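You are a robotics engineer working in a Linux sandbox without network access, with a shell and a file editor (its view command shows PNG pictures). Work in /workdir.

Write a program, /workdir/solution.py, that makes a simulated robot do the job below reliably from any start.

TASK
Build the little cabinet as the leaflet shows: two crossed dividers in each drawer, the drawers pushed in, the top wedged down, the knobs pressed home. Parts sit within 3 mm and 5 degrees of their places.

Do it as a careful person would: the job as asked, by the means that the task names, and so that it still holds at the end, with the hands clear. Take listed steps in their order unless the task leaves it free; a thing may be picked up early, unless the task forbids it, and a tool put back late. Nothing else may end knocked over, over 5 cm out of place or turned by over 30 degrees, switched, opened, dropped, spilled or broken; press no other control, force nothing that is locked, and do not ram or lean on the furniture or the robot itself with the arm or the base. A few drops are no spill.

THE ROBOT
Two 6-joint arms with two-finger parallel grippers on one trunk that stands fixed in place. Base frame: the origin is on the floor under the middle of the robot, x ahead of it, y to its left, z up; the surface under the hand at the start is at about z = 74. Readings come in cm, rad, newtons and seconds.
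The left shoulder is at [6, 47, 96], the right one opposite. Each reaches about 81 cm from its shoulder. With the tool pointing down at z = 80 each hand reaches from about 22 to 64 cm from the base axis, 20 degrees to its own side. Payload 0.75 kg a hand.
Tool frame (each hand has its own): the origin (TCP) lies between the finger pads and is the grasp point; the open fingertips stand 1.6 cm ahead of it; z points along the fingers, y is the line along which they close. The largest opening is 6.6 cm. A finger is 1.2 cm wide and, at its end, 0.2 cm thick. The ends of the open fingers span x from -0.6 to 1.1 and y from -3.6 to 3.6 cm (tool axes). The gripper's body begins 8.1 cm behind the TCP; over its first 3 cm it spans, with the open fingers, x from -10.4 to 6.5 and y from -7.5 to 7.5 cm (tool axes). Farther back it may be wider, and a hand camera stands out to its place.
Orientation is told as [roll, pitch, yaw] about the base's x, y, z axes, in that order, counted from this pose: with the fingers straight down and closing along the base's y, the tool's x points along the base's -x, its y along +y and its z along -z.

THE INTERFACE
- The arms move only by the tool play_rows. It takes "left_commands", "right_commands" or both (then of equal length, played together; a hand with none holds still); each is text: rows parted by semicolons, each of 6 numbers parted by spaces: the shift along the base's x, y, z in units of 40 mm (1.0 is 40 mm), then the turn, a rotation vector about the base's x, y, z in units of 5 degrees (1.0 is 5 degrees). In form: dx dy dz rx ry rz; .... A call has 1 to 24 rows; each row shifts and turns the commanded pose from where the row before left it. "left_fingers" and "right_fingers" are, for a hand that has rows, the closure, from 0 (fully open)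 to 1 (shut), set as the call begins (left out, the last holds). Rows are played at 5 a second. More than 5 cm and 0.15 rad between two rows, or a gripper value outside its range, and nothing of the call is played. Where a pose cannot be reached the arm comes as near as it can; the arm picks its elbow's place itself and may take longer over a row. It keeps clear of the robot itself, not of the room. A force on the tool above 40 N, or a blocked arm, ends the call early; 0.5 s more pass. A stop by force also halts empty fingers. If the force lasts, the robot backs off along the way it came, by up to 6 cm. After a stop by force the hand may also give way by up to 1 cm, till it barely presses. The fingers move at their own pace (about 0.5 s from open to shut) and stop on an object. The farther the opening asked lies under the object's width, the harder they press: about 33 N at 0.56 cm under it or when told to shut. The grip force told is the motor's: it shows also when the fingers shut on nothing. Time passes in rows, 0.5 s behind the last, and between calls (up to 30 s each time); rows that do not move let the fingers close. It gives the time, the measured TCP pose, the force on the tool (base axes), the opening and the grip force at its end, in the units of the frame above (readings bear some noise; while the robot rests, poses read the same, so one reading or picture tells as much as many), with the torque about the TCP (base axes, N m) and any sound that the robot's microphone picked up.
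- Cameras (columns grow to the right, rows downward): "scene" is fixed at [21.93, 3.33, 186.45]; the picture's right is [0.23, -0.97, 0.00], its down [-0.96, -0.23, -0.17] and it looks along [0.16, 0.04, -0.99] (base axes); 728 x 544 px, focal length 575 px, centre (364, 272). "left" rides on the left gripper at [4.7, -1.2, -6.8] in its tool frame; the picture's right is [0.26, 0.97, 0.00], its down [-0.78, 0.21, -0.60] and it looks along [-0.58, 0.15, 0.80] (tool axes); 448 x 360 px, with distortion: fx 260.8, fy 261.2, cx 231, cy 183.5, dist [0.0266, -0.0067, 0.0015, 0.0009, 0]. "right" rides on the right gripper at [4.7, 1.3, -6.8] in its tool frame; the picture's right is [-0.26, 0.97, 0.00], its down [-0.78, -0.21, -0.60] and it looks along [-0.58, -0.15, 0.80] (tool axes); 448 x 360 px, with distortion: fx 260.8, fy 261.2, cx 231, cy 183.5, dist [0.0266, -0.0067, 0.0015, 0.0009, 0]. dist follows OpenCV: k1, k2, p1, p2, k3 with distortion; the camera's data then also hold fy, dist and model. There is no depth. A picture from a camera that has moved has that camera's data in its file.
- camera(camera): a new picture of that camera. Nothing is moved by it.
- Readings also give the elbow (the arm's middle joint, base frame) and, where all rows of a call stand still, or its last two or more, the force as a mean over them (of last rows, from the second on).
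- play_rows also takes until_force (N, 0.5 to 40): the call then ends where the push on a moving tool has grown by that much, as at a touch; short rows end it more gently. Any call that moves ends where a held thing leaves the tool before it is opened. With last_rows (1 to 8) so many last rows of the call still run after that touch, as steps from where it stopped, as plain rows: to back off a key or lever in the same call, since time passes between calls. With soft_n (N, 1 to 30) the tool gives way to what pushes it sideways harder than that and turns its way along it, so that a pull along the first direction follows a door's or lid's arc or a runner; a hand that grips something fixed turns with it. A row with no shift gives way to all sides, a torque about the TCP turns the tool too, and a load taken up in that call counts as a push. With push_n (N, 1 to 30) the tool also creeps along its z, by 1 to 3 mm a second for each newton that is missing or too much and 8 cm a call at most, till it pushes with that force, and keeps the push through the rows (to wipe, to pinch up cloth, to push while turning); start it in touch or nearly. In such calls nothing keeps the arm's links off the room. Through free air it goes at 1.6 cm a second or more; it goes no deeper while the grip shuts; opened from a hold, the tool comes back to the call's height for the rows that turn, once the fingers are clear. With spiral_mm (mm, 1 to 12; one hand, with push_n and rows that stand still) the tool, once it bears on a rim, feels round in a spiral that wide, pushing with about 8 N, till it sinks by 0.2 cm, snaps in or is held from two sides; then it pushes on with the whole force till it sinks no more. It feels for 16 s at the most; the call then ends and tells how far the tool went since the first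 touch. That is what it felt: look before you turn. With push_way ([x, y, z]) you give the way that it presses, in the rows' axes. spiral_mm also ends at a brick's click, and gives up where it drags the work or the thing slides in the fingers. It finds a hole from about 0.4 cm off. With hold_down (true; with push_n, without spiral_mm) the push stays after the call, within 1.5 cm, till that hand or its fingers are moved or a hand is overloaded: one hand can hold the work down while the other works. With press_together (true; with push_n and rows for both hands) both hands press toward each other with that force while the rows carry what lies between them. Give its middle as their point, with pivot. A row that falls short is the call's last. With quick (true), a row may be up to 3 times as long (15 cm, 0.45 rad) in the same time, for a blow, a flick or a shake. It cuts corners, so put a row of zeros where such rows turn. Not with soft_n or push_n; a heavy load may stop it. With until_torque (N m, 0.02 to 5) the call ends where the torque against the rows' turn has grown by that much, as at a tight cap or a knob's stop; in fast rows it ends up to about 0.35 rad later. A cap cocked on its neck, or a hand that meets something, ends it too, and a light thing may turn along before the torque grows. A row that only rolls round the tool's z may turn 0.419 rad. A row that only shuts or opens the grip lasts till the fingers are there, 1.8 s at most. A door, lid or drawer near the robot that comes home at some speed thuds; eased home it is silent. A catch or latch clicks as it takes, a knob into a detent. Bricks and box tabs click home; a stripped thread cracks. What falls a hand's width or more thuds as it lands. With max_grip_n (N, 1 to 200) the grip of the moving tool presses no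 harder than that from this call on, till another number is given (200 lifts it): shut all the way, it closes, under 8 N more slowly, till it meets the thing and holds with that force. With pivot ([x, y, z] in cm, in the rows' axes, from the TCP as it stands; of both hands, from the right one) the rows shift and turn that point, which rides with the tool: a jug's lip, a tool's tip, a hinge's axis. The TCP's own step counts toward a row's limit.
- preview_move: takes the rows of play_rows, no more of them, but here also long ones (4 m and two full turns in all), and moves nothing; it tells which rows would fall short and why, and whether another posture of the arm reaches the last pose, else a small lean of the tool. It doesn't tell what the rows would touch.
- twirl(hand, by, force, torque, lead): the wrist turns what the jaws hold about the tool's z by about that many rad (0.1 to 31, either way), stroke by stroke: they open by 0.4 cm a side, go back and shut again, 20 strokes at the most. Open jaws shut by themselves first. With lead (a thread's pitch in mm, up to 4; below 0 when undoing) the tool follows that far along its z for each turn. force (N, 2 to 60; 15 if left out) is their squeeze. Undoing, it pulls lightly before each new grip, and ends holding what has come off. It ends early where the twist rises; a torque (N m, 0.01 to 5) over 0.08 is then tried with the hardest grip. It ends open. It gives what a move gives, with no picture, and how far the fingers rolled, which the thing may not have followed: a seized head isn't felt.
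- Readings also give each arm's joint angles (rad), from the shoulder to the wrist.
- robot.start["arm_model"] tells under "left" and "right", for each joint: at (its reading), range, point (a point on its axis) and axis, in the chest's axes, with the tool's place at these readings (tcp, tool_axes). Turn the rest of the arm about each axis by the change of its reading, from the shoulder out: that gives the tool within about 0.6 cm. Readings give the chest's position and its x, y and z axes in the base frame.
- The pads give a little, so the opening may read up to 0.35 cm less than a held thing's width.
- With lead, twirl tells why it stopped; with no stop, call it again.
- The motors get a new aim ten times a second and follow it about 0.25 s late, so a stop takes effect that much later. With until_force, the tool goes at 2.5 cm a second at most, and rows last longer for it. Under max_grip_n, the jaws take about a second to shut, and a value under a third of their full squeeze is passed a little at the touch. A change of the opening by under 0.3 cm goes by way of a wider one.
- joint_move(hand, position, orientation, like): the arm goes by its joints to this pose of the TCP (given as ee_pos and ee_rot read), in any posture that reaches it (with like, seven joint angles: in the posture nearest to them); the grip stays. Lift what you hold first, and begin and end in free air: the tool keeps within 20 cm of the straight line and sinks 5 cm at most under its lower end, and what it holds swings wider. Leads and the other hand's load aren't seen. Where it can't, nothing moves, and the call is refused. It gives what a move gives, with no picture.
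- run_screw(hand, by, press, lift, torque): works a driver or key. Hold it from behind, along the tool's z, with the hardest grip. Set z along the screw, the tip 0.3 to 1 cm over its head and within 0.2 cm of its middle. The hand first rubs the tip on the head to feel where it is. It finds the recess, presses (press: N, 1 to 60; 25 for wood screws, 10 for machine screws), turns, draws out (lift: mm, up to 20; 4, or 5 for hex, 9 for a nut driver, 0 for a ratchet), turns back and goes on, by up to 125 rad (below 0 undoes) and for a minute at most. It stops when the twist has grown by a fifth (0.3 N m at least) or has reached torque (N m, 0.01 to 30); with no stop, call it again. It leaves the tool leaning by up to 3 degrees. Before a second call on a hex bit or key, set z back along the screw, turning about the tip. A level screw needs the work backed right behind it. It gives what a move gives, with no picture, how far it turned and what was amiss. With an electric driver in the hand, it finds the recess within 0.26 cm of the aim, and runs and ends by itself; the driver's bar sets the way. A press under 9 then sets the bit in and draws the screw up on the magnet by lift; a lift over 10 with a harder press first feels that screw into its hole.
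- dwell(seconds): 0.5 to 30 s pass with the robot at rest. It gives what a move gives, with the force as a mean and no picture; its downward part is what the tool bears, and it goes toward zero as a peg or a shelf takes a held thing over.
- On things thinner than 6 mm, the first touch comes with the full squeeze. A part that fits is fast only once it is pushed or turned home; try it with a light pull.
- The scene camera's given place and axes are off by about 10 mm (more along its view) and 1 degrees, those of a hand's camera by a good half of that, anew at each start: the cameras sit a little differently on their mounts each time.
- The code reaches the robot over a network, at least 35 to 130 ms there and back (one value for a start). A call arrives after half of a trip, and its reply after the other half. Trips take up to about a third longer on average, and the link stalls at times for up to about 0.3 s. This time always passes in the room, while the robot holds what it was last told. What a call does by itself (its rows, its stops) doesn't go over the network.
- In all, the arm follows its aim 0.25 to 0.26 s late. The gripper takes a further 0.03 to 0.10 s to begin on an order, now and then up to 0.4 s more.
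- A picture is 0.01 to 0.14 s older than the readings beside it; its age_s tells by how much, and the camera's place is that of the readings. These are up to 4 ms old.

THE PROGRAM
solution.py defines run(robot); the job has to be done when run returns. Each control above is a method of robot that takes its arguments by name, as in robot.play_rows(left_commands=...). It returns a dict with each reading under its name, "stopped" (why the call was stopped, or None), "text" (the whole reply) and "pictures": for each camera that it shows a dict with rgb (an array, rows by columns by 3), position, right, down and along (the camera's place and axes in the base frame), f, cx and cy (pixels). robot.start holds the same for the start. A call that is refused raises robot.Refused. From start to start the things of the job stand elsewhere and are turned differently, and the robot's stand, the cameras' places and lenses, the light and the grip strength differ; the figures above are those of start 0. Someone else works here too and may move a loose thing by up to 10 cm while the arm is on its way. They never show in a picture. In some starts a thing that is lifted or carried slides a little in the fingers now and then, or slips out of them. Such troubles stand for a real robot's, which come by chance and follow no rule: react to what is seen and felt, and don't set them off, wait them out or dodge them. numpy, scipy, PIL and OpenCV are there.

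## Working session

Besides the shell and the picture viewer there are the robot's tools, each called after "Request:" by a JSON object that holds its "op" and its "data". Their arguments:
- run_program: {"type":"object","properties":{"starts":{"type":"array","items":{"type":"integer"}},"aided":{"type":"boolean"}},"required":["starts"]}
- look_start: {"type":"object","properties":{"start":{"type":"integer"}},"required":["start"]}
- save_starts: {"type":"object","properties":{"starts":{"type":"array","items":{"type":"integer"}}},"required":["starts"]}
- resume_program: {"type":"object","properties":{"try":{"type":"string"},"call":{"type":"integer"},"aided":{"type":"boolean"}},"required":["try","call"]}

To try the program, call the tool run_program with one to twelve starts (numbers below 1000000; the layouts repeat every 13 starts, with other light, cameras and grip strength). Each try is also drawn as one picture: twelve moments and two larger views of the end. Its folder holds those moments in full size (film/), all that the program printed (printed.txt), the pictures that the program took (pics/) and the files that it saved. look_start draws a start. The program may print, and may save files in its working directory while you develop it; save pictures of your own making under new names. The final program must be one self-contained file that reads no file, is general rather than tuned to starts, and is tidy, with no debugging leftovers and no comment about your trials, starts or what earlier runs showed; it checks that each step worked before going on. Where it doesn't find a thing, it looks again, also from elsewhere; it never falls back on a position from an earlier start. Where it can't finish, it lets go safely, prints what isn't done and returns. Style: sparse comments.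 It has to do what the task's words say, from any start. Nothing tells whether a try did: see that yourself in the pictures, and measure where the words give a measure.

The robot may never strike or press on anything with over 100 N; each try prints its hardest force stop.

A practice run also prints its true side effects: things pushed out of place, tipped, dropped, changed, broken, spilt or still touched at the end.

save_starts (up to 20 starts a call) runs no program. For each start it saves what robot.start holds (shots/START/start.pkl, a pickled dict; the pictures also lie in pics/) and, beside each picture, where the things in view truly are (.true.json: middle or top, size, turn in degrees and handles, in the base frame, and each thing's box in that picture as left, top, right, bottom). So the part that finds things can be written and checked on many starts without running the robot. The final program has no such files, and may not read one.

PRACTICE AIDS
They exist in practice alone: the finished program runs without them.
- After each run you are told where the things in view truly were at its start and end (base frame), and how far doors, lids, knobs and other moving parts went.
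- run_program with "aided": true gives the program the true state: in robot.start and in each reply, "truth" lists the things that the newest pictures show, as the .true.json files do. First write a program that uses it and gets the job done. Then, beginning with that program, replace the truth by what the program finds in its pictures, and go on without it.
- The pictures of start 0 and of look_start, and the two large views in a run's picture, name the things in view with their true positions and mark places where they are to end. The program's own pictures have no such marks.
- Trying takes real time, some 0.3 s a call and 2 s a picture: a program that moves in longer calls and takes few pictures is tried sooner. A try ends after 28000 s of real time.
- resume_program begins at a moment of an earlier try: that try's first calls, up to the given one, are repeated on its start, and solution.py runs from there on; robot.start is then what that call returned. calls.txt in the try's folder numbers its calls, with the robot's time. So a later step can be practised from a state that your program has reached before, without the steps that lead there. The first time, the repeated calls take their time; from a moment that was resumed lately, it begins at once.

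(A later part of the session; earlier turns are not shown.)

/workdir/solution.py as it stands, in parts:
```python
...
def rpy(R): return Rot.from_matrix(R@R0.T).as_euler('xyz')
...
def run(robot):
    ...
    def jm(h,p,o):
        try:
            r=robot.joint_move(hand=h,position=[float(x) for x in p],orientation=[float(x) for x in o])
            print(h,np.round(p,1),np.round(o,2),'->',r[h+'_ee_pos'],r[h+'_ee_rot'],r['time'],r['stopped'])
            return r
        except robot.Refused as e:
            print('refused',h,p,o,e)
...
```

View /workdir/v/a.png

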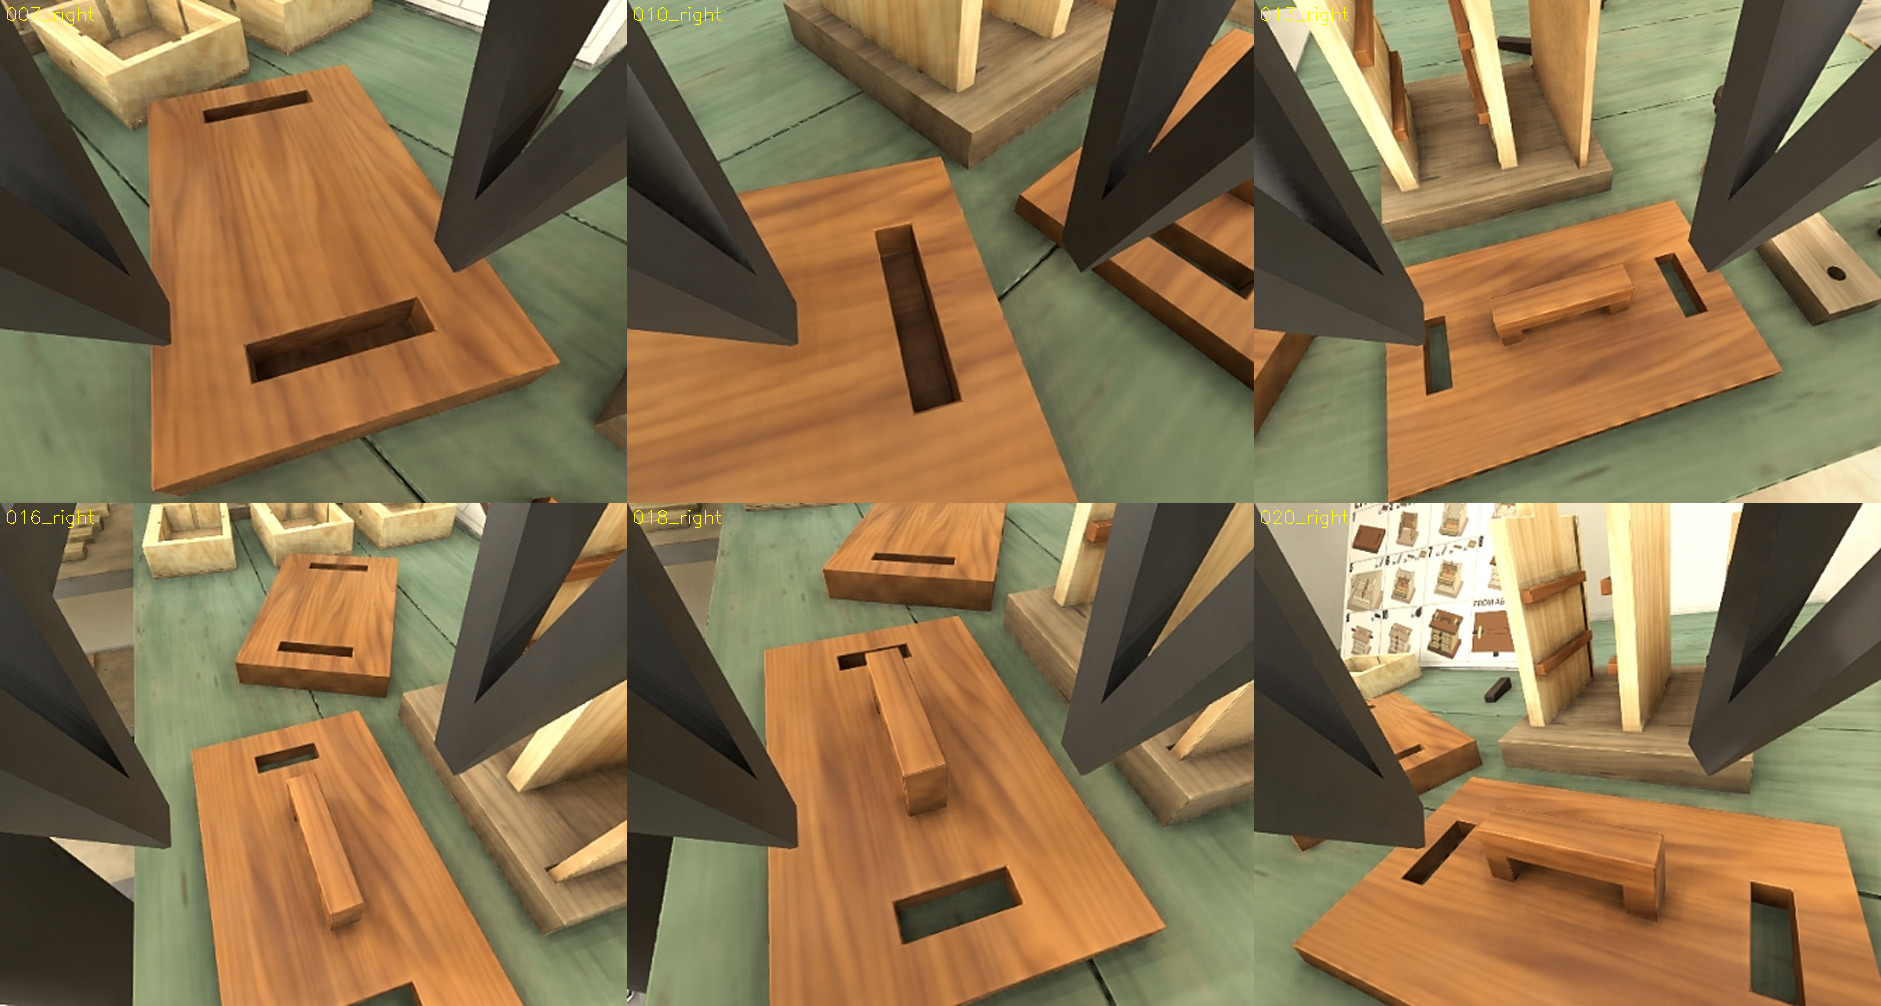

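View /workdir/v/b.png

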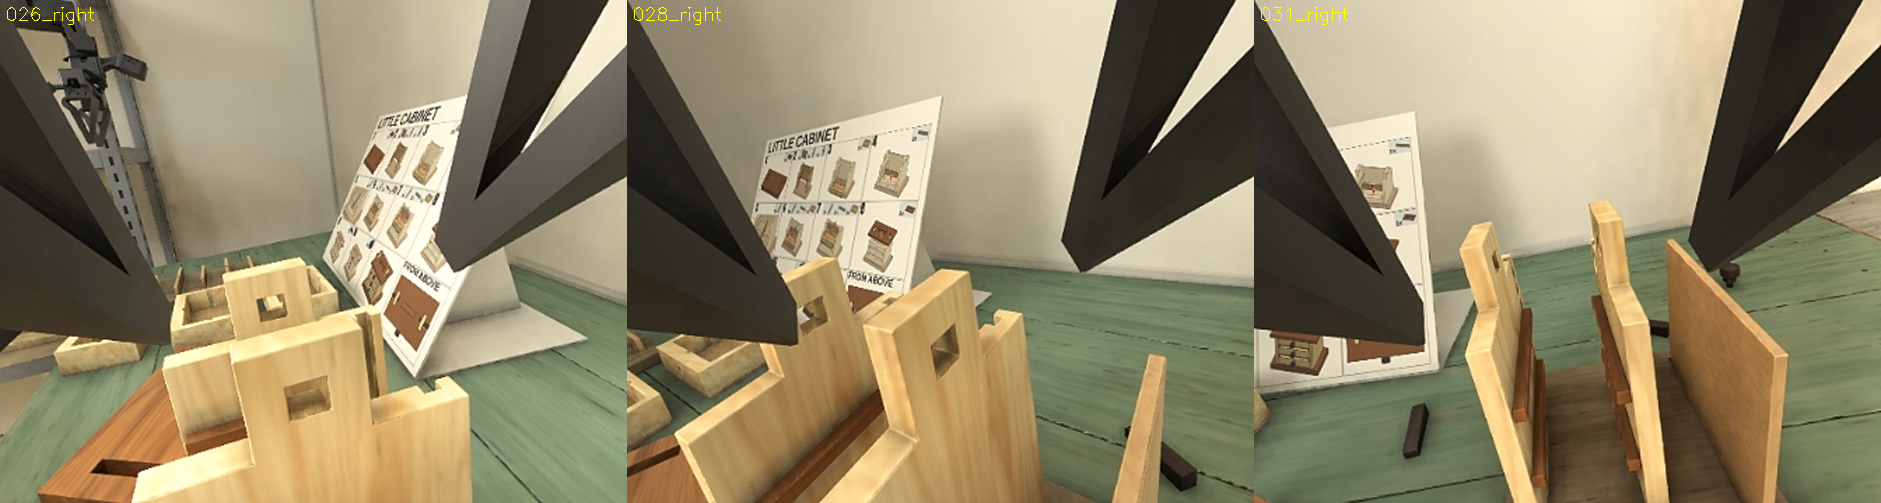

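View /workdir/v/c.png

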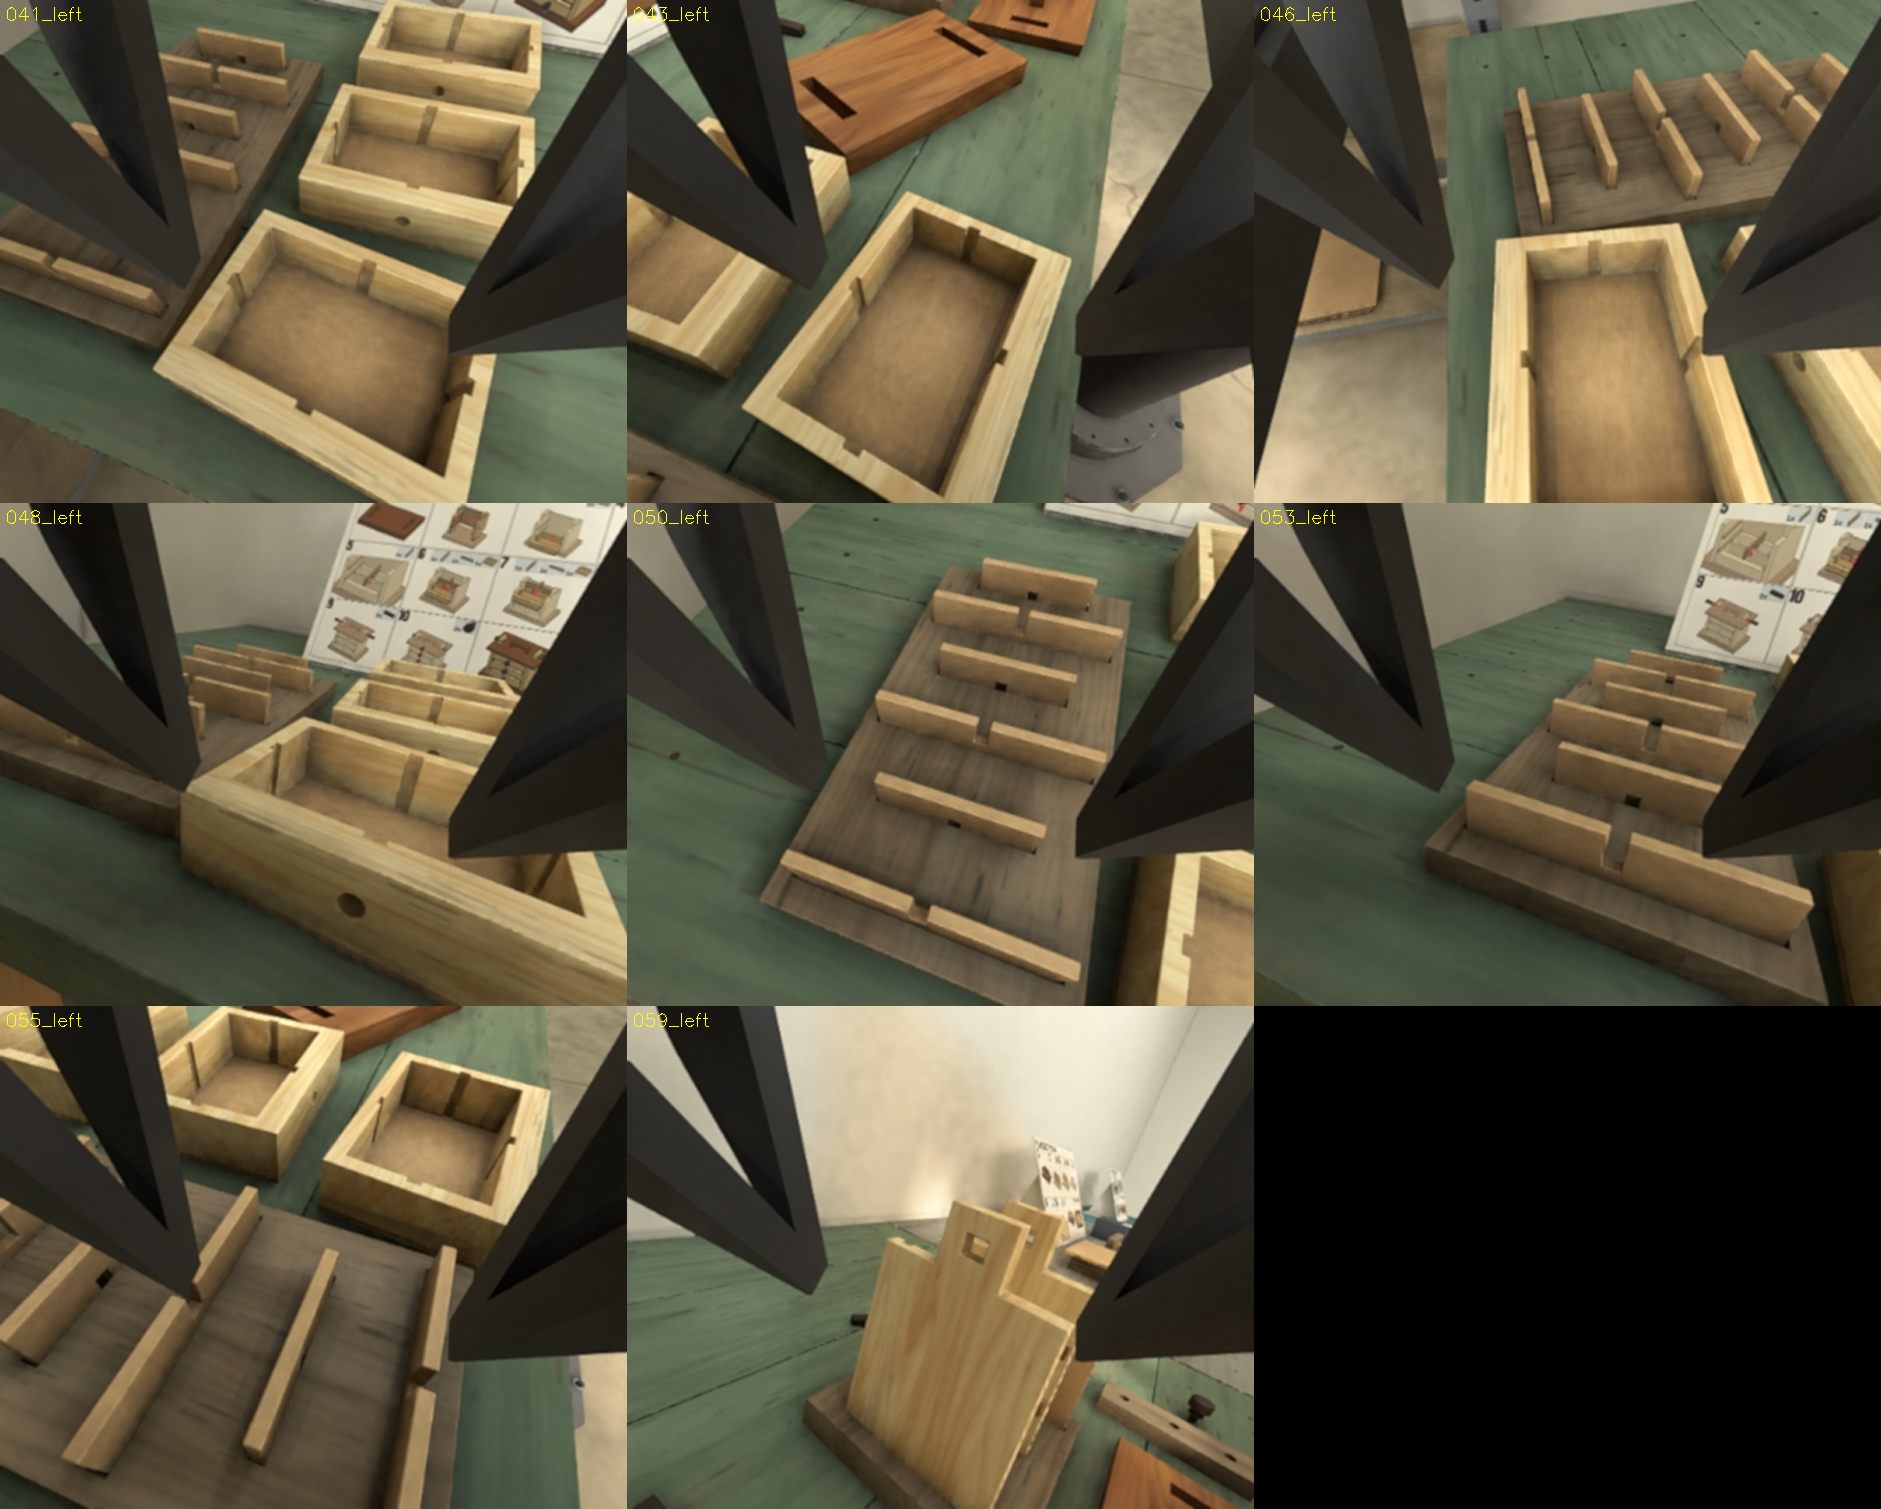

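```bash
cd /workdir; mkdir -p src; cat > src/a_geom.py <<'EOF'
import itertools
import math

import cv2
import numpy as np
from scipy import ndimage

# Lengths are in cm and angles in rad. A pose is a 4 x 4 matrix.

EX, EY, EZ = np.eye(3)
DEG = math.pi / 180
TOOL_DOWN = np.diag([-1.0, 1.0, -1.0])


def vec(*values):
    return np.array(values, float)


def unit(v):
    return v / np.linalg.norm(v)


def norm(v):
    return float(np.linalg.norm(v))


def wrap(angle, period=2 * math.pi):
    return (angle + period / 2) % period - period / 2


def rot(rotvec):
    return cv2.Rodrigues(np.asarray(rotvec, float).reshape(3, 1))[0]


def rotvec(R):
    w = 0.5 * vec(R[2, 1] - R[1, 2], R[0, 2] - R[2, 0], R[1, 0] - R[0, 1])
    sin, cos = norm(w), 0.5 * (np.trace(R) - 1)
    if sin < 1e-7:
        return w if cos > 0 else cv2.Rodrigues(np.ascontiguousarray(R))[0].ravel()
    return w * math.atan2(sin, cos) / sin


def pose(p=(0, 0, 0), R=None):
    T = np.eye(4)
    T[:3, 3] = p
    if R is not None:
        T[:3, :3] = R
    return T


def flat(x, y, z, yaw=0.0):
    return pose((x, y, z), rot(EZ * yaw))


def inv(T):
    return pose(-T[:3, :3].T @ T[:3, 3], T[:3, :3].T)


def apply(T, points):
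    return np.asarray(points, float) @ T[:3, :3].T + T[:3, 3]


def yaw_of(T):
    return math.atan2(T[1, 0], T[0, 0])


def tilt_of(T):
    return math.acos(np.clip(T[2, 2], -1, 1))


def moved(T, shift=(0, 0, 0), turn=(0, 0, 0), about=None):
    """T turned about a point (its origin if none is given) and shifted, in base axes."""
    R = rot(turn)
    c = T[:3, 3] if about is None else np.asarray(about, float)
    return pose(c + R @ (T[:3, 3] - c) + shift, R @ T[:3, :3])


def between(A, B):
    """Shift and turn, in base axes, that lead from A to B."""
    return B[:3, 3] - A[:3, 3], rotvec(B[:3, :3] @ A[:3, :3].T)


def blend(A, B, share):
    shift, turn = between(A, B)
    return moved(A, shift * share, turn * share)


def from_rpy(rpy):
    return rot(EZ * rpy[2]) @ rot(EY * rpy[1]) @ rot(EX * rpy[0]) @ TOOL_DOWN


def to_rpy(R):
    M = R @ TOOL_DOWN
    return [math.atan2(M[2, 1], M[2, 2]), -math.asin(np.clip(M[2, 0], -1, 1)), math.atan2(M[1, 0], M[0, 0])]


def tool_axes(heading, lean=0.0, roll=0.0):
    """Fingers down, then leant so that they point along the heading, then rolled about themselves."""
    return rot(EZ * heading) @ rot(-EY * lean) @ TOOL_DOWN @ rot(EZ * roll)
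EOF
python3 -c "
import pickle,numpy as np
np.set_printoptions(precision=3,suppress=True)
exec(open('src/a_geom.py').read())
for s in (0,4,7):
  d=pickle.load(open(f'shots/{s}/start.pkl','rb'))
  for h in ('left','right'):
    m=d['arm_model'][h]
    P=np.array(m['point']);A=np.array(m['axis']);q=np.array(m['at']);T=pose(m['tcp'],np.array(m['tool_axes']).T)
    for j in range(7):
        if j==2: continue
        M=moved(np.eye(4),turn=-unit(A[j])*q[j],about=P[j])
        P[j+1:]=apply(M,P[j+1:]);A[j+1:]=A[j+1:]@M[:3,:3].T;T=M@T
    print(s,h);print(np.hstack([P,A]));print(T[:3])
" | head -50
```

```text
0 left
[[ 6.    47.    -4.8    0.     0.    -1.   ]
 [ 6.    47.     0.     0.     1.     0.   ]
 [ 6.    47.     0.     0.     0.     0.   ]
 [11.953 46.998 30.001  0.     1.     0.   ]
 [11.957 47.001 50.004 -0.     0.    -1.   ]
 [11.955 46.996 60.003  0.     1.    -0.   ]
 [11.957 47.001 70.476 -0.    -0.    -1.   ]]
[[ 1.     0.001 -0.001 11.954]
 [-0.001  1.     0.    46.997]
 [ 0.001 -0.     1.    79.977]]
0 right
[[  6.    -47.     -4.81    0.      0.      1.   ]
 [  6.    -47.      0.      0.      1.      0.   ]
 [  6.    -47.      0.      0.      0.      0.   ]
 [ 11.947 -47.     29.999   0.      1.     -0.   ]
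 [ 11.946 -46.998  50.003  -0.      0.      1.   ]
 [ 11.951 -47.002  60.007   0.      1.      0.   ]
 [ 11.953 -46.994  70.48   -0.     -0.      1.   ]]
[[  1.     -0.001  -0.001  11.946]
 [  0.001   1.     -0.    -47.002]
 [  0.001   0.      1.     79.983]]
4 left
[[ 6.    47.    -4.8    0.     0.    -1.   ]
 [ 6.    47.     0.     0.     1.     0.   ]
 [ 6.    47.     0.     0.     0.     0.   ]
 [11.957 47.005 30.003  0.     1.     0.   ]
 [11.96  47.002 50.002 -0.     0.    -1.   ]
 [11.962 47.002 59.995 -0.     1.     0.   ]
 [11.957 47.    70.467 -0.    -0.    -1.   ]]
[[ 1.     0.001 -0.001 11.952]
 [-0.001  1.     0.    47.003]
 [ 0.001  0.     1.    79.969]]
4 right
[[  6.    -47.     -4.81    0.      0.      1.   ]
 [  6.    -47.      0.      0.      1.      0.   ]
 [  6.    -47.      0.      0.      0.      0.   ]
 [ 11.955 -46.997  29.996   0.      1.     -0.   ]
 [ 11.955 -47.001  49.999   0.     -0.      1.   ]
 [ 11.95  -46.998  59.998   0.      1.      0.   ]
 [ 11.949 -46.996  70.481   0.      0.      1.   ]]
[[  1.     -0.001  -0.001  11.935]
 [  0.001   1.      0.    -47.001]
 [  0.001  -0.      1.     79.974]]
7 left
[[ 6.    47.    -4.8    0.     0.    -1.   ]
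 [ 6.    47.     0.     0.     1.     0.   ]
 [ 6.    47.    -0.     0.     0.     0.   ]
 [11.962 46.997 30.001  0.     1.    -0.   ]
 [11.967 46.999 50.    -0.    -0.    -1.   ]
```

```bash
cd /workdir; cat > src/b_kin.py <<'EOF'
UPPER_ARM, UPPER_BEND, FOREARM, HAND_LENGTH = math.hypot(5.955, 30.0), math.atan2(5.955, 30.0), 30.0, 19.98
SHOULDER = {"left": vec(6, 47, 96), "right": vec(6, -47, 96)}
JOINT_LOW = vec(-3.05, -1.81, 0.04, -3.05, -1.83, -3.05)
JOINT_HIGH = vec(3.05, 1.22, 3.10, 3.05, 2.19, 3.05)
JOINT_SIGN = {"left": vec(-1, 1, 1, -1, 1, -1), "right": np.ones(6)}


def forward(side, q):
    """Tool pose, and the point and axis of each joint."""
    R0 = rot(EZ * q[0])
    R1 = R0 @ rot(EY * (q[1] + UPPER_BEND))
    R2 = R0 @ rot(EY * (q[1] + q[2]))
    R3 = R2 @ rot(EZ * q[3])
    R4 = R3 @ rot(EY * q[4])
    shoulder = SHOULDER[side]
    elbow = shoulder + R1[:, 2] * UPPER_ARM
    wrist = elbow + R2[:, 2] * FOREARM
    T = pose(wrist + R4[:, 2] * HAND_LENGTH, R4 @ rot(EZ * q[5]))
    return (T, np.array([shoulder, shoulder, elbow, wrist, wrist, wrist]),
            np.array([EZ, R0[:, 1], R0[:, 1], R2[:, 2], R3[:, 1], R4[:, 2]]))


def inverse(side, T, spare=0.3):
    """Joint angles with the elbow up and the wrist bent down; None if the pose is out of reach."""
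    w = T[:3, 3] - HAND_LENGTH * T[:3, 2] - SHOULDER[side]
    span = norm(w)
    if not 14 < span < UPPER_ARM + FOREARM - spare:
        return None
    bend = math.acos((span ** 2 - UPPER_ARM ** 2 - FOREARM ** 2) / (2 * UPPER_ARM * FOREARM))
    q0 = math.atan2(w[1], w[0])
    q1 = (math.atan2(math.hypot(w[0], w[1]), w[2]) - UPPER_BEND
          - math.atan2(FOREARM * math.sin(bend), UPPER_ARM + FOREARM * math.cos(bend)))
    q2 = bend + UPPER_BEND
    M = (rot(EZ * q0) @ rot(EY * (q1 + q2))).T @ T[:3, :3]
    q = vec(q0, q1, q2, math.atan2(M[1, 2], M[0, 2]), math.acos(np.clip(M[2, 2], -1, 1)),
            math.atan2(M[2, 1], -M[2, 0]))
    return q if np.all(q > JOINT_LOW) and np.all(q < JOINT_HIGH) else None


def jacobian(side, q):
    """Rows: shift of the TCP, then turn of the tool."""
    T, points, axes = forward(side, q)
    return np.vstack([np.cross(axes, T[:3, 3] - points).T, axes.T])
EOF
cat > src/c_shape.py <<'EOF'
class Shape:
    """A rigid part: its visible creases, and boxes that tell what it hides."""

    def __init__(self, solids=(), cuts=(), lines=(), blocks=()):
        self.edges, self.boxes = list(lines), list(blocks)
        if len(solids):
            self._carve(np.array(solids, float).reshape(-1, 3, 2), np.array(cuts, float).reshape(-1, 3, 2))
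        self.boxes = np.array(self.boxes, float).reshape(-1, 3, 2)
        self.ends = np.array([e[:2] for e in self.edges], float)
        self.normals = np.array([e[2:4] for e in self.edges], float)
        self.convex = np.array([e[4] for e in self.edges], bool)
        corners = self.ends.reshape(-1, 3)
        self.low, self.high = corners.min(0), corners.max(0)

    def _carve(self, solids, cuts):
        solids, cuts = np.sort(solids, 2), np.sort(cuts, 2)
        planes = [np.unique(np.round(np.concatenate([solids, cuts])[:, a], 6)) for a in range(3)]
        mid = np.stack(np.meshgrid(*[(p[1:] + p[:-1]) / 2 for p in planes], indexing="ij"), -1)
        full = np.zeros(mid.shape[:3], bool)
        for boxes, state in ((solids, True), (cuts, False)):
            for box in boxes:
                full[np.all((mid > box[:, 0]) & (mid < box[:, 1]), -1)] = state
        for a, b, c in ((0, 1, 2), (1, 2, 0), (2, 0, 1)):
            grid = np.pad(full.transpose(a, b, c), ((0, 0), (1, 1), (1, 1)))
            for j, k in itertools.product(range(len(planes[b])), range(len(planes[c]))):
                around = [tuple(cells.ravel()) for cells in grid[:, j:j + 2, k:k + 2]]
                first = 0
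                for cells, run in itertools.groupby(around):
                    last = first + len(list(run))
                    if sum(cells) in (1, 3):
                        convex = sum(cells) == 1
                        odd = cells.index(convex)
                        ends = np.zeros((2, 3))
                        ends[:, a], ends[:, b], ends[:, c] = planes[a][[first, last]], planes[b][j], planes[c][k]
                        out = 1 if convex else -1
                        self.edges.append((*ends, np.eye(3)[b] * out * (1 - 2 * (odd // 2)),
                                           np.eye(3)[c] * out * (1 - 2 * (odd % 2)), convex))
                    first = last
        left = full.copy()
        while left.any():
            low = np.argwhere(left)[0]
            high = low + 1
            for a in range(3):
                while high[a] < full.shape[a]:
                    high[a] += 1
                    if not full[tuple(map(slice, low, high))].all():
                        high[a] -= 1
                        break
            left[tuple(map(slice, low, high))] = False
            self.boxes.append([(planes[a][low[a]], planes[a][high[a]]) for a in range(3)])

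    def samples(self, eye, step):
        """Points and directions of the edges that face the eye, about `step` rad apart as seen from it."""
        facing = np.einsum("eij,ej->ei", self.normals, eye - self.ends[:, 0]) > 0
        seen = np.flatnonzero(np.where(self.convex, facing.any(1), facing.all(1)))
        a, b = self.ends[seen, 0], self.ends[seen, 1]
        ra, rb = np.linalg.norm(a - eye, axis=1), np.linalg.norm(b - eye, axis=1)
        angle = np.arccos(np.clip(np.sum((a - eye) * (b - eye), 1) / (ra * rb), -1, 1))
        count = np.floor(angle / step + 0.35).astype(int)
        which = np.repeat(np.arange(len(seen)), count)
        share = (np.arange(count.sum()) - np.repeat(np.cumsum(count) - count, count) + 0.5) / count[which]
        share = share * ra[which] / (share * ra[which] + (1 - share) * rb[which])
        way = (b - a)[which]
        return (a[which] + way * share[:, None], way / np.linalg.norm(way, axis=1, keepdims=True), seen[which],
                facing[seen][which])

    def hides(self, eye, points, slack=0.04):
        if not len(self.boxes) or not len(points):
            return np.zeros(len(points), bool)
        ray = points - eye
        ray[np.abs(ray) < 1e-9] = 1e-9
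        t0 = (self.boxes[:, None, :, 0] + 0.004 - eye) / ray
        t1 = (self.boxes[:, None, :, 1] - 0.004 - eye) / ray
        enter, leave = np.minimum(t0, t1).max(2), np.maximum(t0, t1).min(2)
        return np.any((enter < leave) & (leave > 0) & (enter < 1 - slack / np.linalg.norm(ray, axis=1)), 0)
EOF
cat > dev.py <<'EOF'
import pickle,json,glob,sys,os
import numpy as np
np.set_printoptions(precision=3,suppress=True,linewidth=170)
for f in ['a_geom','b_kin','c_shape']:
    exec(open(f'/workdir/src/{f}.py').read())
class Cam:
    def __init__(s,p):
        s.T=pose(p['position'],np.array([p['right'],p['down'],p['along']]).T)
        U,_,V=np.linalg.svd(s.T[:3,:3]); s.T[:3,:3]=U@V
        s.fx=p['f'];s.fy=p.get('fy',p['f']);s.cx=p['cx'];s.cy=p['cy'];s.dist=np.array(p.get('dist',np.zeros(5)),float)
        s.rgb=p['rgb']
    def proj(s,P):
        x=P[...,0]/P[...,2];y=P[...,1]/P[...,2];r2=x*x+y*y;k1,k2,p1,p2,k3=s.dist
        r2c=np.minimum(r2,2.0)
        g=1+r2c*(k1+r2c*(k2+r2c*k3))
        return np.stack([s.fx*(x*g+2*p1*x*y+p2*(r2+2*x*x))+s.cx,s.fy*(y*g+p1*(r2+2*y*y)+2*p2*x*y)+s.cy],-1)
    def rays(s,uv):
        K=np.array([[s.fx,0,s.cx],[0,s.fy,s.cy],[0,0,1]])
        n=cv2.undistortPoints(np.array(uv,float).reshape(-1,1,2),K,s.dist).reshape(-1,2)
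        return np.hstack([n,np.ones((len(n),1))])
    def K(s): return np.array([[s.fx,0,s.cx],[0,s.fy,s.cy],[0,0,1]])
def loadpic(f):
    f=f.replace('.png','')
    p=json.load(open(f+'.json'));p['rgb']=cv2.imread(f+'.png')[:,:,::-1].copy();return Cam(p)
EOF
cat > t1.py <<'EOF'
exec(open('dev.py').read())
log,s=pickle.load(open('runs/004_start4/log.pkl','rb'))
for n,h,r,c in log:
    q=np.array(r[h+'_joint angles'])[[0,1,3,4,5,6]]*JOINT_SIGN[h]
    T=pose(r[h+'_ee_pos'],from_rpy(r[h+'_ee_rot']))
    F=forward(h,q)[0]
    print(n,h,*between(T,F),inverse(h,T)-q, (inv(T)@Cam(c).T)[:3,3],rotvec((inv(T)@Cam(c).T)[:3,:3]))
EOF
python3 t1.py
```

```text
foot right [0.004 0.    0.002] [-0. -0.  0.] [-0.    -0.     0.001  0.    -0.001 -0.   ] [ 4.775  1.211 -6.824] [-0.448 -0.584  1.759]
foot right [-0.041  0.002 -0.026] [-0.     0.002 -0.   ] [-0.    -0.    -0.    -0.001 -0.001 -0.   ] [ 4.699  1.246 -6.858] [-0.45  -0.582  1.762]
top right [-0.045 -0.03  -0.056] [-0.002  0.003 -0.001] [ 0.    -0.001 -0.    -0.001 -0.002 -0.001] [ 4.714  1.232 -6.816] [-0.449 -0.582  1.761]
top right [-0.035  0.021 -0.04 ] [-0.001  0.     0.   ] [-0.001 -0.001 -0.     0.001  0.    -0.001] [ 4.798  1.246 -6.856] [-0.449 -0.585  1.759]
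top right [-0.01  -0.041 -0.057] [-0.    -0.001 -0.001] [ 0.    -0.    -0.002  0.001  0.003 -0.001] [ 4.822  1.233 -6.836] [-0.45  -0.586  1.759]
top right [0.052 0.043 0.063] [ 0.002 -0.001  0.   ] [ 0.001  0.001  0.001 -0.001  0.001  0.002] [ 4.714  1.202 -6.844] [-0.451 -0.583  1.759]
side right [ 0.006 -0.019  0.037] [-0.    -0.001  0.001] [ 0.     0.001  0.     0.001 -0.001  0.001] [ 4.745  1.188 -6.864] [-0.449 -0.585  1.758]
side right [0.001 0.036 0.034] [ 0.001 -0.001  0.001] [-0.     0.    -0.    -0.001  0.001  0.001] [ 4.731  1.163 -6.835] [-0.452 -0.588  1.759]
side right [ 0.019 -0.055 -0.016] [-0.002  0.001 -0.   ] [ 0.001 -0.     0.    -0.001 -0.001  0.002] [ 4.641  1.223 -6.8  ] [-0.45  -0.583  1.76 ]
drawer left [-0.068 -0.005 -0.025] [ 0.002  0.002 -0.002] [ 0.002 -0.001 -0.    -0.    -0.002 -0.   ] [ 4.77  -1.238 -6.821] [-0.547 -0.417  1.261]
drawer left [0.037 0.024 0.008] [ 0.001 -0.    -0.001] [-0.001 -0.     0.001 -0.001 -0.001 -0.002] [ 4.815 -1.263 -6.845] [-0.543 -0.417  1.265]
drawer left [0.023 0.008 0.026] [-0.002  0.     0.001] [-0.002  0.001  0.     0.002 -0.    -0.002] [ 4.726 -1.225 -6.86 ] [-0.545 -0.42   1.264]
drawer left [-0.019  0.053 -0.044] [ 0.002  0.001 -0.001] [-0.001 -0.001 -0.001 -0.     0.    -0.002] [ 4.716 -1.203 -6.849] [-0.545 -0.42   1.266]
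div left [ 0.008 -0.017  0.022] [-0. -0. -0.] [ 0.001  0.     0.     0.    -0.001  0.   ] [ 4.75  -1.206 -6.868] [-0.545 -0.419  1.265]
div left [ 0.005  0.004 -0.011] [ 0.     0.002 -0.002] [-0.002 -0.001  0.001  0.018  0.    -0.021] [ 4.769 -1.22  -6.865] [-0.544 -0.419  1.267]
div left [-0.027  0.054 -0.019] [ 0.001 -0.001 -0.   ] [-0.001  0.001 -0.002 -0.001  0.002 -0.   ] [ 4.804 -1.3   -6.84 ] [-0.545 -0.416  1.265]
side left [ 0.016  0.024 -0.055] [ 0.001  0.001 -0.001] [-0.001 -0.001  0.001  0.    -0.002 -0.001] [ 4.749 -1.258 -6.855] [-0.546 -0.418  1.267]
```

```bash
cd /workdir; cat > meas.py <<'EOF'
exec(open('/workdir/dev.py').read())
from scipy.optimize import least_squares
def prep(c):
    c.img=cv2.GaussianBlur(c.rgb.astype(np.float32),(0,0),0.6)
    g=c.rgb.astype(np.float32)
    dark=(g.max(2)-g.min(2)<0.22*g.max(2)+3)&(g.max(2)<110)&(g[...,1]<g[...,0]*1.1+2)
    dark=cv2.morphologyEx(dark.astype(np.uint8),cv2.MORPH_OPEN,np.ones((7,7),np.uint8))
    c.mask=cv2.dilate(dark,np.ones((9,9),np.uint8))>0
    return c
def sample(c,bodies,step=5):
    out=[]
    eye=c.T[:3,3]
    for bi,(S,T) in enumerate(bodies):
        P,D,E,F=S.samples(apply(inv(T),eye),step/c.fx)
        if not len(P): continue
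        t=np.linalg.norm(P-S.ends[E,0],axis=1)/np.linalg.norm(S.ends[E,1]-S.ends[E,0],axis=1)
        W=apply(T,P);ok=np.ones(len(P),bool)
        for S2,T2 in bodies:
            ok&=~S2.hides(apply(inv(T2),eye),apply(inv(T2),W))
        C=apply(inv(c.T),W);ok&=C[:,2]>1
        uv=c.proj(C);uv2=c.proj(apply(inv(c.T),W+0.01*D@T[:3,:3].T))
        h,w=c.rgb.shape[:2]
        ok&=(uv[:,0]>3)&(uv[:,0]<w-4)&(uv[:,1]>3)&(uv[:,1]<h-4)
        ui=np.clip(np.nan_to_num(uv),0,[w-1,h-1]).astype(int);ok&=~c.mask[ui[:,1],ui[:,0]]
        d=uv2-uv;d/=np.linalg.norm(d,axis=1,keepdims=True)+1e-12
        out.append((np.full(ok.sum(),bi),E[ok],t[ok],uv[ok],d[ok]))
    return [np.concatenate(x) for x in zip(*out)]
def search(c,uv,d,R):
    n=np.stack([-d[:,1],d[:,0]],1);s=np.arange(-R-1,R+1.01,0.5)
    prof=0
    for k in (-2,-1,0,1,2):
        m=(uv[:,None]+n[:,None]*s[None,:,None]+d[:,None]*k).astype(np.float32)
        prof=prof+cv2.remap(c.img,m[...,0],m[...,1],cv2.INTER_LINEAR,borderMode=cv2.BORDER_REPLICATE)/5
    g=np.linalg.norm(prof[:,2:]-prof[:,:-2],axis=2);s=s[1:-1]
    pk=(g[:,1:-1]>=g[:,2:])&(g[:,1:-1]>g[:,:-2])
    sc=np.where(pk,g[:,1:-1]*np.exp(-0.5*(s[1:-1]/R)**2),0);i=sc.argmax(1)+1;a=np.arange(len(uv))
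    den=g[a,i-1]-2*g[a,i]+g[a,i+1]
    off=s[i]+0.5*np.clip(0.5*(g[a,i-1]-g[a,i+1])/np.minimum(den,-1e-6),-1,1)
    return uv+n*off[:,None],n,np.where(sc.max(1)>0,g[a,i],0)
def draw(c,bodies,sc=2,flip=True,step=3):
    im=cv2.resize(c.rgb[:,:,::-1],None,fx=sc,fy=sc,interpolation=cv2.INTER_CUBIC)
    b,E,t,uv,d=sample(c,bodies,step)
    for p in (uv+0.5)*sc-0.5: cv2.circle(im,(int(p[0]*16),int(p[1]*16)),10,(255,0,0),-1,cv2.LINE_AA,4)
    return im[::-1,::-1].copy() if flip else im
def pnp(c,P,uv,T=np.eye(4),sc=1.4,off=(0,0)):
    uv=(np.array(uv,float)-off+0.5)/sc-0.5; uv=np.array([447,359])-uv
    W=apply(T,P);T0=c.T.copy()
    def f(x): return np.r_[(c.proj(apply(inv(moved(T0,x[:3],x[3:])),W))-uv).ravel(),x[:3]/2,x[3:]/0.1]
    r=least_squares(f,np.zeros(6));c.T=moved(T0,r.x[:3],r.x[3:]);return r.x,np.abs(r.fun[:-6]).max()
def bundle(cams,build,par,free,ranges=(5,3,2,1.5,1.5),prior=0.3,verbose=True):
    par=dict(par);p0=dict(par)
    for R in ranges:
        B=build(par);BD=[build({**par,k:par[k]+1e-4}) for k in free]
        N=6*len(cams)+len(free);rows=[];res=[];ws=[]
        for ci,c in enumerate(cams):
            b,E,t,uv,d=sample(c,B);tg,n,g=search(c,uv,d,R)
            def pts(B):
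                W=np.zeros((len(b),3))
                for bi,(S,T) in enumerate(B):
                    m=b==bi;W[m]=apply(T,S.ends[E[m],0]+t[m,None]*(S.ends[E[m],1]-S.ends[E[m],0]))
                return W
            W=pts(B);f=lambda T,W:np.sum((c.proj(apply(inv(T),W))-tg)*n,1)
            r=f(c.T,W);J=np.zeros((len(r),N))
            for k in range(6):
                x=np.eye(6)[k]*1e-4;J[:,6*ci+k]=(f(moved(c.T,x[:3],x[3:]),W)-r)/1e-4
            for k,Bk in enumerate(BD): J[:,6*len(cams)+k]=(f(c.T,pts(Bk))-r)/1e-4
            rows.append(J);res.append(r);ws.append(np.clip((g-3)/12,0,1))
        J=np.vstack(rows);r=np.concatenate(res);w0=np.concatenate(ws);x=np.zeros(N)
        pr=np.r_[np.tile([.3,.3,.3,100,100,100],len(cams)),np.full(len(free),1/prior**2)]
        pm=np.r_[np.zeros(6*len(cams)),[p0[k]-par[k] for k in free]]
        for it in range(12):
            e=r+J@x;w=w0/(1+(e/(max(0.35,R*0.7**it)))**2)**1.5
            H=J.T@(J*w[:,None])+np.diag(pr);x=np.linalg.solve(H,-J.T@(w*r)+pr*pm)
        for ci,c in enumerate(cams): c.T=moved(c.T,x[6*ci:6*ci+3],x[6*ci+3:6*ci+6])
        for k,name in enumerate(free): par[name]+=x[6*len(cams)+k]
    sd=np.sqrt(np.diag(np.linalg.inv(H)))[6*len(cams):]*0.5
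    if verbose:
        print('n',len(r),'med',np.median(np.abs(e[w0>0.5])))
        print('  '.join(f'{k}={par[k]:.3f}({s:.3f})' for k,s in zip(free,sd)))
    return par
def grid(ims,cols,out='v/a.png'):
    ims=list(ims)
    while len(ims)%cols: ims.append(ims[0]*0)
    cv2.imwrite(out,np.vstack([np.hstack(ims[i:i+cols]) for i in range(0,len(ims),cols)]))
EOF
cat > m1.py <<'EOF'
exec(open('meas.py').read())
D='runs/004_start4/pics/'
c7,c10,c13,c16,c18,c20=[prep(loadpic(D+f'{i:03d}_right')) for i in (7,10,13,16,18,20)]
TF=flat(42.3,7.9,76.2,(63-90)*DEG); TT=flat(34.1,-15,74,0)
def back(c,uv,z,T,off=(0,0)):
    uv=(np.array(uv,float)-off+0.5)/1.4-0.5; uv=np.array([447,359])-uv
    M=inv(T)@c.T;r=c.rays(uv)@M[:3,:3].T
    return M[:3,3]+r*((z-M[2,3])/r[:,2])[:,None]
print(pnp(c7,[[-6.1,-9.8,0],[6.1,-9.8,0],[6.1,9.8,0],[-6.1,9.8,0]],[[153,490],[559,362],[346,65],[149,101]],TF))
print(back(c7,[[246,346],[254,382],[436,328],[417,297],[203,110],[206,123],[313,101],[307,90]],0,TF))
print(pnp(c16,[[-6.1,-9.8,0],[6.1,-9.8,0],[6.1,9.8,0],[-6.1,9.8,0],[-6.1,-9.8,-2.2]],[[236,661],[389,676],[398,559],[283,554],[240,683]],TF,off=(0,503)))
print(back(c16,[[279,651],[352,657],[281,643],[352,648],[310,569],[367,571]],0,TF,(0,503)))
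for z in (1.0,1.2,1.4):
  print(back(c16,[[191,749],[359,711],[256,758],[259,773],[319,758],[315,743]],z,TT,(0,503)))
print(back(c16,[[329,916],[363,907],[288,780],[314,773]],4,TT,(0,503)))
print(pnp(c13,[[-6.1,-9.8,1.2],[6.1,-9.8,1.2]],[[1781,372],[1675,201]],TT,off=(1254,0)))
print(back(c13,[[1656,258],[1673,254],[1707,311],[1689,316],[1426,320],[1445,318],[1452,388],[1429,393]],1.2,TT,(1254,0)))
EOF
python3 m1.py
```

```text
(array([-0.572,  0.543, -0.886,  0.07 ,  0.012, -0.003]), np.float64(0.8579679176322088))
[[-3.077 -6.596  0.   ]
 [-3.029 -7.815  0.   ]
 [ 3.117 -7.754  0.   ]
 [ 3.041 -6.516  0.   ]
 [-3.076  7.853  0.   ]
 [-3.045  6.539  0.   ]
 [ 3.028  6.641  0.   ]
 [ 3.015  7.866  0.   ]]
(array([-1.134,  0.405, -1.07 ,  0.071, -0.005, -0.032]), np.float64(1.8826724141225952))
[[-2.921 -7.923  0.   ]
 [ 3.071 -7.882  0.   ]
 [-2.995 -6.819  0.   ]
 [ 2.957 -6.694  0.   ]
 [-2.757  6.48   0.   ]
 [ 3.228  6.713  0.   ]]
[[-6.232  9.953  1.   ]
 [ 6.142  9.747  1.   ]
 [-2.11   7.788  1.   ]
 [-2.183  6.511  1.   ]
 [ 1.928  6.475  1.   ]
 [ 2.078  7.809  1.   ]]
[[-6.198  9.771  1.2  ]
 [ 6.048  9.566  1.2  ]
 [-2.118  7.628  1.2  ]
 [-2.191  6.363  1.2  ]
 [ 1.878  6.328  1.2  ]
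 [ 2.027  7.648  1.2  ]]
[[-6.163  9.588  1.4  ]
 [ 5.955  9.385  1.4  ]
 [-2.126  7.467  1.4  ]
 [-2.198  6.216  1.4  ]
 [ 1.828  6.181  1.4  ]
 [ 1.975  7.487  1.4  ]]
[[-1.059 -3.817  4.   ]
 [ 0.438 -3.904  4.   ]
 [-0.892  3.358  4.   ]
 [ 0.591  3.366  4.   ]]
(array([-0.32 ,  0.88 , -0.483,  0.058,  0.01 , -0.013]), np.float64(0.019516094729823408))
[[ 2.099 -6.58   1.2  ]
 [ 2.076 -7.728  1.2  ]
 [-2.024 -7.863  1.2  ]
 [-2.024 -6.745  1.2  ]
 [ 1.894  7.771  1.2  ]
 [ 1.714  6.707  1.2  ]
 [-2.283  6.724  1.2  ]
 [-2.203  7.883  1.2  ]]
```

```bash
cd /workdir; cat >> meas.py <<'EOF'
def emaps(c,K=12,dil=2):
    g=cv2.GaussianBlur(c.rgb.astype(np.float32),(0,0),1.0)
    gx=cv2.Sobel(g,cv2.CV_32F,1,0)/8;gy=cv2.Sobel(g,cv2.CV_32F,0,1)/8
    xx,xy,yy=(gx*gx).sum(2),(gx*gy).sum(2),(gy*gy).sum(2)
    out=[]
    for k in range(K):
        a=k*np.pi/K;cs,sn=np.cos(a),np.sin(a)
        nn=np.sqrt(np.maximum(xx*sn*sn-2*xy*sn*cs+yy*cs*cs,0));tt=np.sqrt(np.maximum(xx*cs*cs+2*xy*sn*cs+yy*sn*sn,0))
        e=np.maximum(nn-2*tt,0);e=e*e/(e*e+36);e[c.mask]=0
        e=cv2.GaussianBlur(cv2.dilate(e.astype(np.float32),np.ones((2*dil+1,)*2,np.uint8)),(0,0),1.0)
        out.append(e)
    return np.array(out)
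def coarse(c,B,R=40):
    E=np.pad(emaps(c),((0,0),(R+60,R+60),(R+60,R+60)));best=[]
    b,e,t,uv,d=sample(c,B,7)
    W=np.zeros((len(b),3));Dw=W.copy()
    for bi,(S,T) in enumerate(B):
        m=b==bi;W[m]=apply(T,S.ends[e[m],0]+t[m,None]*(S.ends[e[m],1]-S.ends[e[m],0]))
    T0=c.T.copy();mid=W.mean(0);ax=unit(mid-T0[:3,3])
    for a in np.arange(-0.09,0.091,0.03):
      for dz in (-1.4,-0.7,0,0.7,1.4):
        T=moved(T0,ax*dz,ax*a);u=c.proj(apply(inv(T),W));k=np.round(np.arctan2(d[:,1],d[:,0])/np.pi*12).astype(int)%12
        S=np.zeros((2*R+1,2*R+1),np.float32)
        for (x,y),kk in zip(np.clip(np.round(u).astype(int),-59,[447+59,359+59])+60,k): S+=E[kk,y:y+2*R+1,x:x+2*R+1]
        j=np.unravel_index(S.argmax(),S.shape);best.append((S.max()/len(u),T,u+[j[1]-R,j[0]-R]))
    s,T,u=max(best,key=lambda x:x[0])
    def f(x): return np.r_[(c.proj(apply(inv(moved(T,x[:3],x[3:])),W))-u).ravel()/5,x[:3]/1,x[3:]/0.1]
    r=least_squares(f,np.zeros(6));c.T=moved(T,r.x[:3],r.x[3:]);return s
def mir(b,ax=1):
    m=np.array(b,float);m[ax]=-m[ax][::-1];return [b,m]
def foot(p): return Shape([[(-6.1,6.1),(-9.8,9.8),(-2.2,0)]],mir([(-p['mx'],p['mx']),(p['my0'],p['my1']),(-p['md'],1)]))
def top(p): return Shape([[(-6.1,6.1),(-9.8,9.8),(0,p['tt'])],[(-p['hw'],p['hw']),(-p['hl'],p['hl']),(0,4)]],
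   mir([(-p['sx'],p['sx']),(p['sy0'],p['sy1']),(-1,5)])+[[(-2,2.01),(-p['hi'],p['hi']),(p['tt'],p['hz'])]])
def side(p,s):
    # origin: shoulder of the lower tenon, mid thickness; runners towards -s*y
    H=p['H'];t=p['st']
    Y=lambda a,b:(-s*a,-s*b)
    return Shape([[(-5.6,5.6),Y(-t,t),(0,H)],[(-3,3),Y(-t,t),(-p['bt'],0)],[(-p['tw'],p['tw']),Y(-t,t),(0,18.1-p['bt'])]]+
       [[(p['rx0'],p['rx1']),Y(t,p['ry']),(p[f'r{k}0'],p[f'r{k}1'])] for k in (1,2)],
       [[(p['gx0'],p['gx1']),Y(p['gy'],2),(-5,20)],[(-p['hx'],p['hx']),Y(-2,2),(p['hz0'],p['hz1'])]])
def drawer(p):
    X=p['X'];Y=p['Y']
    return Shape([[(-X,X),(-Y,Y),(0,p['dh'])]],[[(p['ix0'],p['ix1']),(-p['iy'],p['iy']),(p['fl'],5)],
       [(p['g0'],p['g1']),(-p['gy'],p['gy']),(p['fl'],5)],[(p['sx0'],p['sx1']),(-p['gw'],p['gw']),(p['fl'],5)]])
def divider(p,long):
    L=p['LL'] if long else p['LS']
    return Shape([[(-p['dt'],p['dt']),(-L,L),(0,3)]],[[(-1,1),(-p['nw'],p['nw']),(p['nz'],4) if long else (-1,p['nz2'])]])
def box(x,y,z): return Shape([[x,y,z]])
EOF
cat > m2.py <<'EOF'
exec(open('meas.py').read())
D='runs/004_start4/pics/'
cams=[prep(loadpic(D+f'{i:03d}_right')) for i in (0,7,10,13,16,18,20,26,28,31)]+[prep(loadpic(D+'059_left'))]
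cams[0].rgb=pickle.load(open('shots/4/start.pkl','rb'))['pictures']['right']['rgb'];prep(cams[0])
T0=[c.T.copy() for c in cams]
par=dict(mx=3.05,my0=6.55,my1=7.85,md=1.6,tt=1.2,hw=0.7,hl=3.6,sx=2.06,sy0=6.53,sy1=7.87,hi=2.6,hz=2.8,
 fx=42.3,fy=7.9,fa=-27*DEG,tx=34.1,ty=-15,ta=0,H=12.9,st=0.6,bt=1.5,tw=2.0,rx0=-5.0,rx1=4.2,ry=1.3,r10=3.7,r11=4.3,r20=8.0,r21=8.6,
 gx0=4.3,gx1=5.0,gy=0.1,hx=0.65,hz0=14.05,hz1=15.4,s1x=51.3,s1y=-7.5,s2x=51.3,s2y=-14.45,sz=76.2,kx0=42.8,kx1=59.5,ky0=-22,ky1=-5,kz=76.19,s1r=0,s2r=0,by=-19.7,br=0.03,bx=51.3)
def build(p):
    return [(foot(p),flat(p['fx'],p['fy'],76.2,p['fa'])),(top(p),flat(p['tx'],p['ty'],74,p['ta'])),
      (side(p,1),pose((p['s1x'],p['s1y'],p['sz']),rot(EX*p['s1r']))),(side(p,-1),pose((p['s2x'],p['s2y'],p['sz']),rot(EX*p['s2r']))),
      (box((p['kx0'],p['kx1']),(p['ky0'],p['ky1']),(74,p['kz'])),np.eye(4)),(box((-7,7),(-.3,.3),(-6.45,6.45)),pose((p['bx'],p['by'],81),rot(EX*p['br'])))]
if __name__=='__main__':
  B=build(par)
  for c in cams:
    print(coarse(c,B))
    bundle([c],build,par,[],ranges=(6,4,3),verbose=False)
  pickle.dump([c.T for c in cams],open('v/T.pkl','wb'))
  grid([draw(c,B,1.4) for c in cams[1:10]],3)
EOF
time python3 m2.py
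```

```text
0.822677
0.57639986
0.6441365
0.81421804
0.70154816
0.619055
0.6613075
0.8173049
0.7144844
0.8160404
0.7450352
real	0m3.973s
user	0m3.899s
sys	0m0.211s
```

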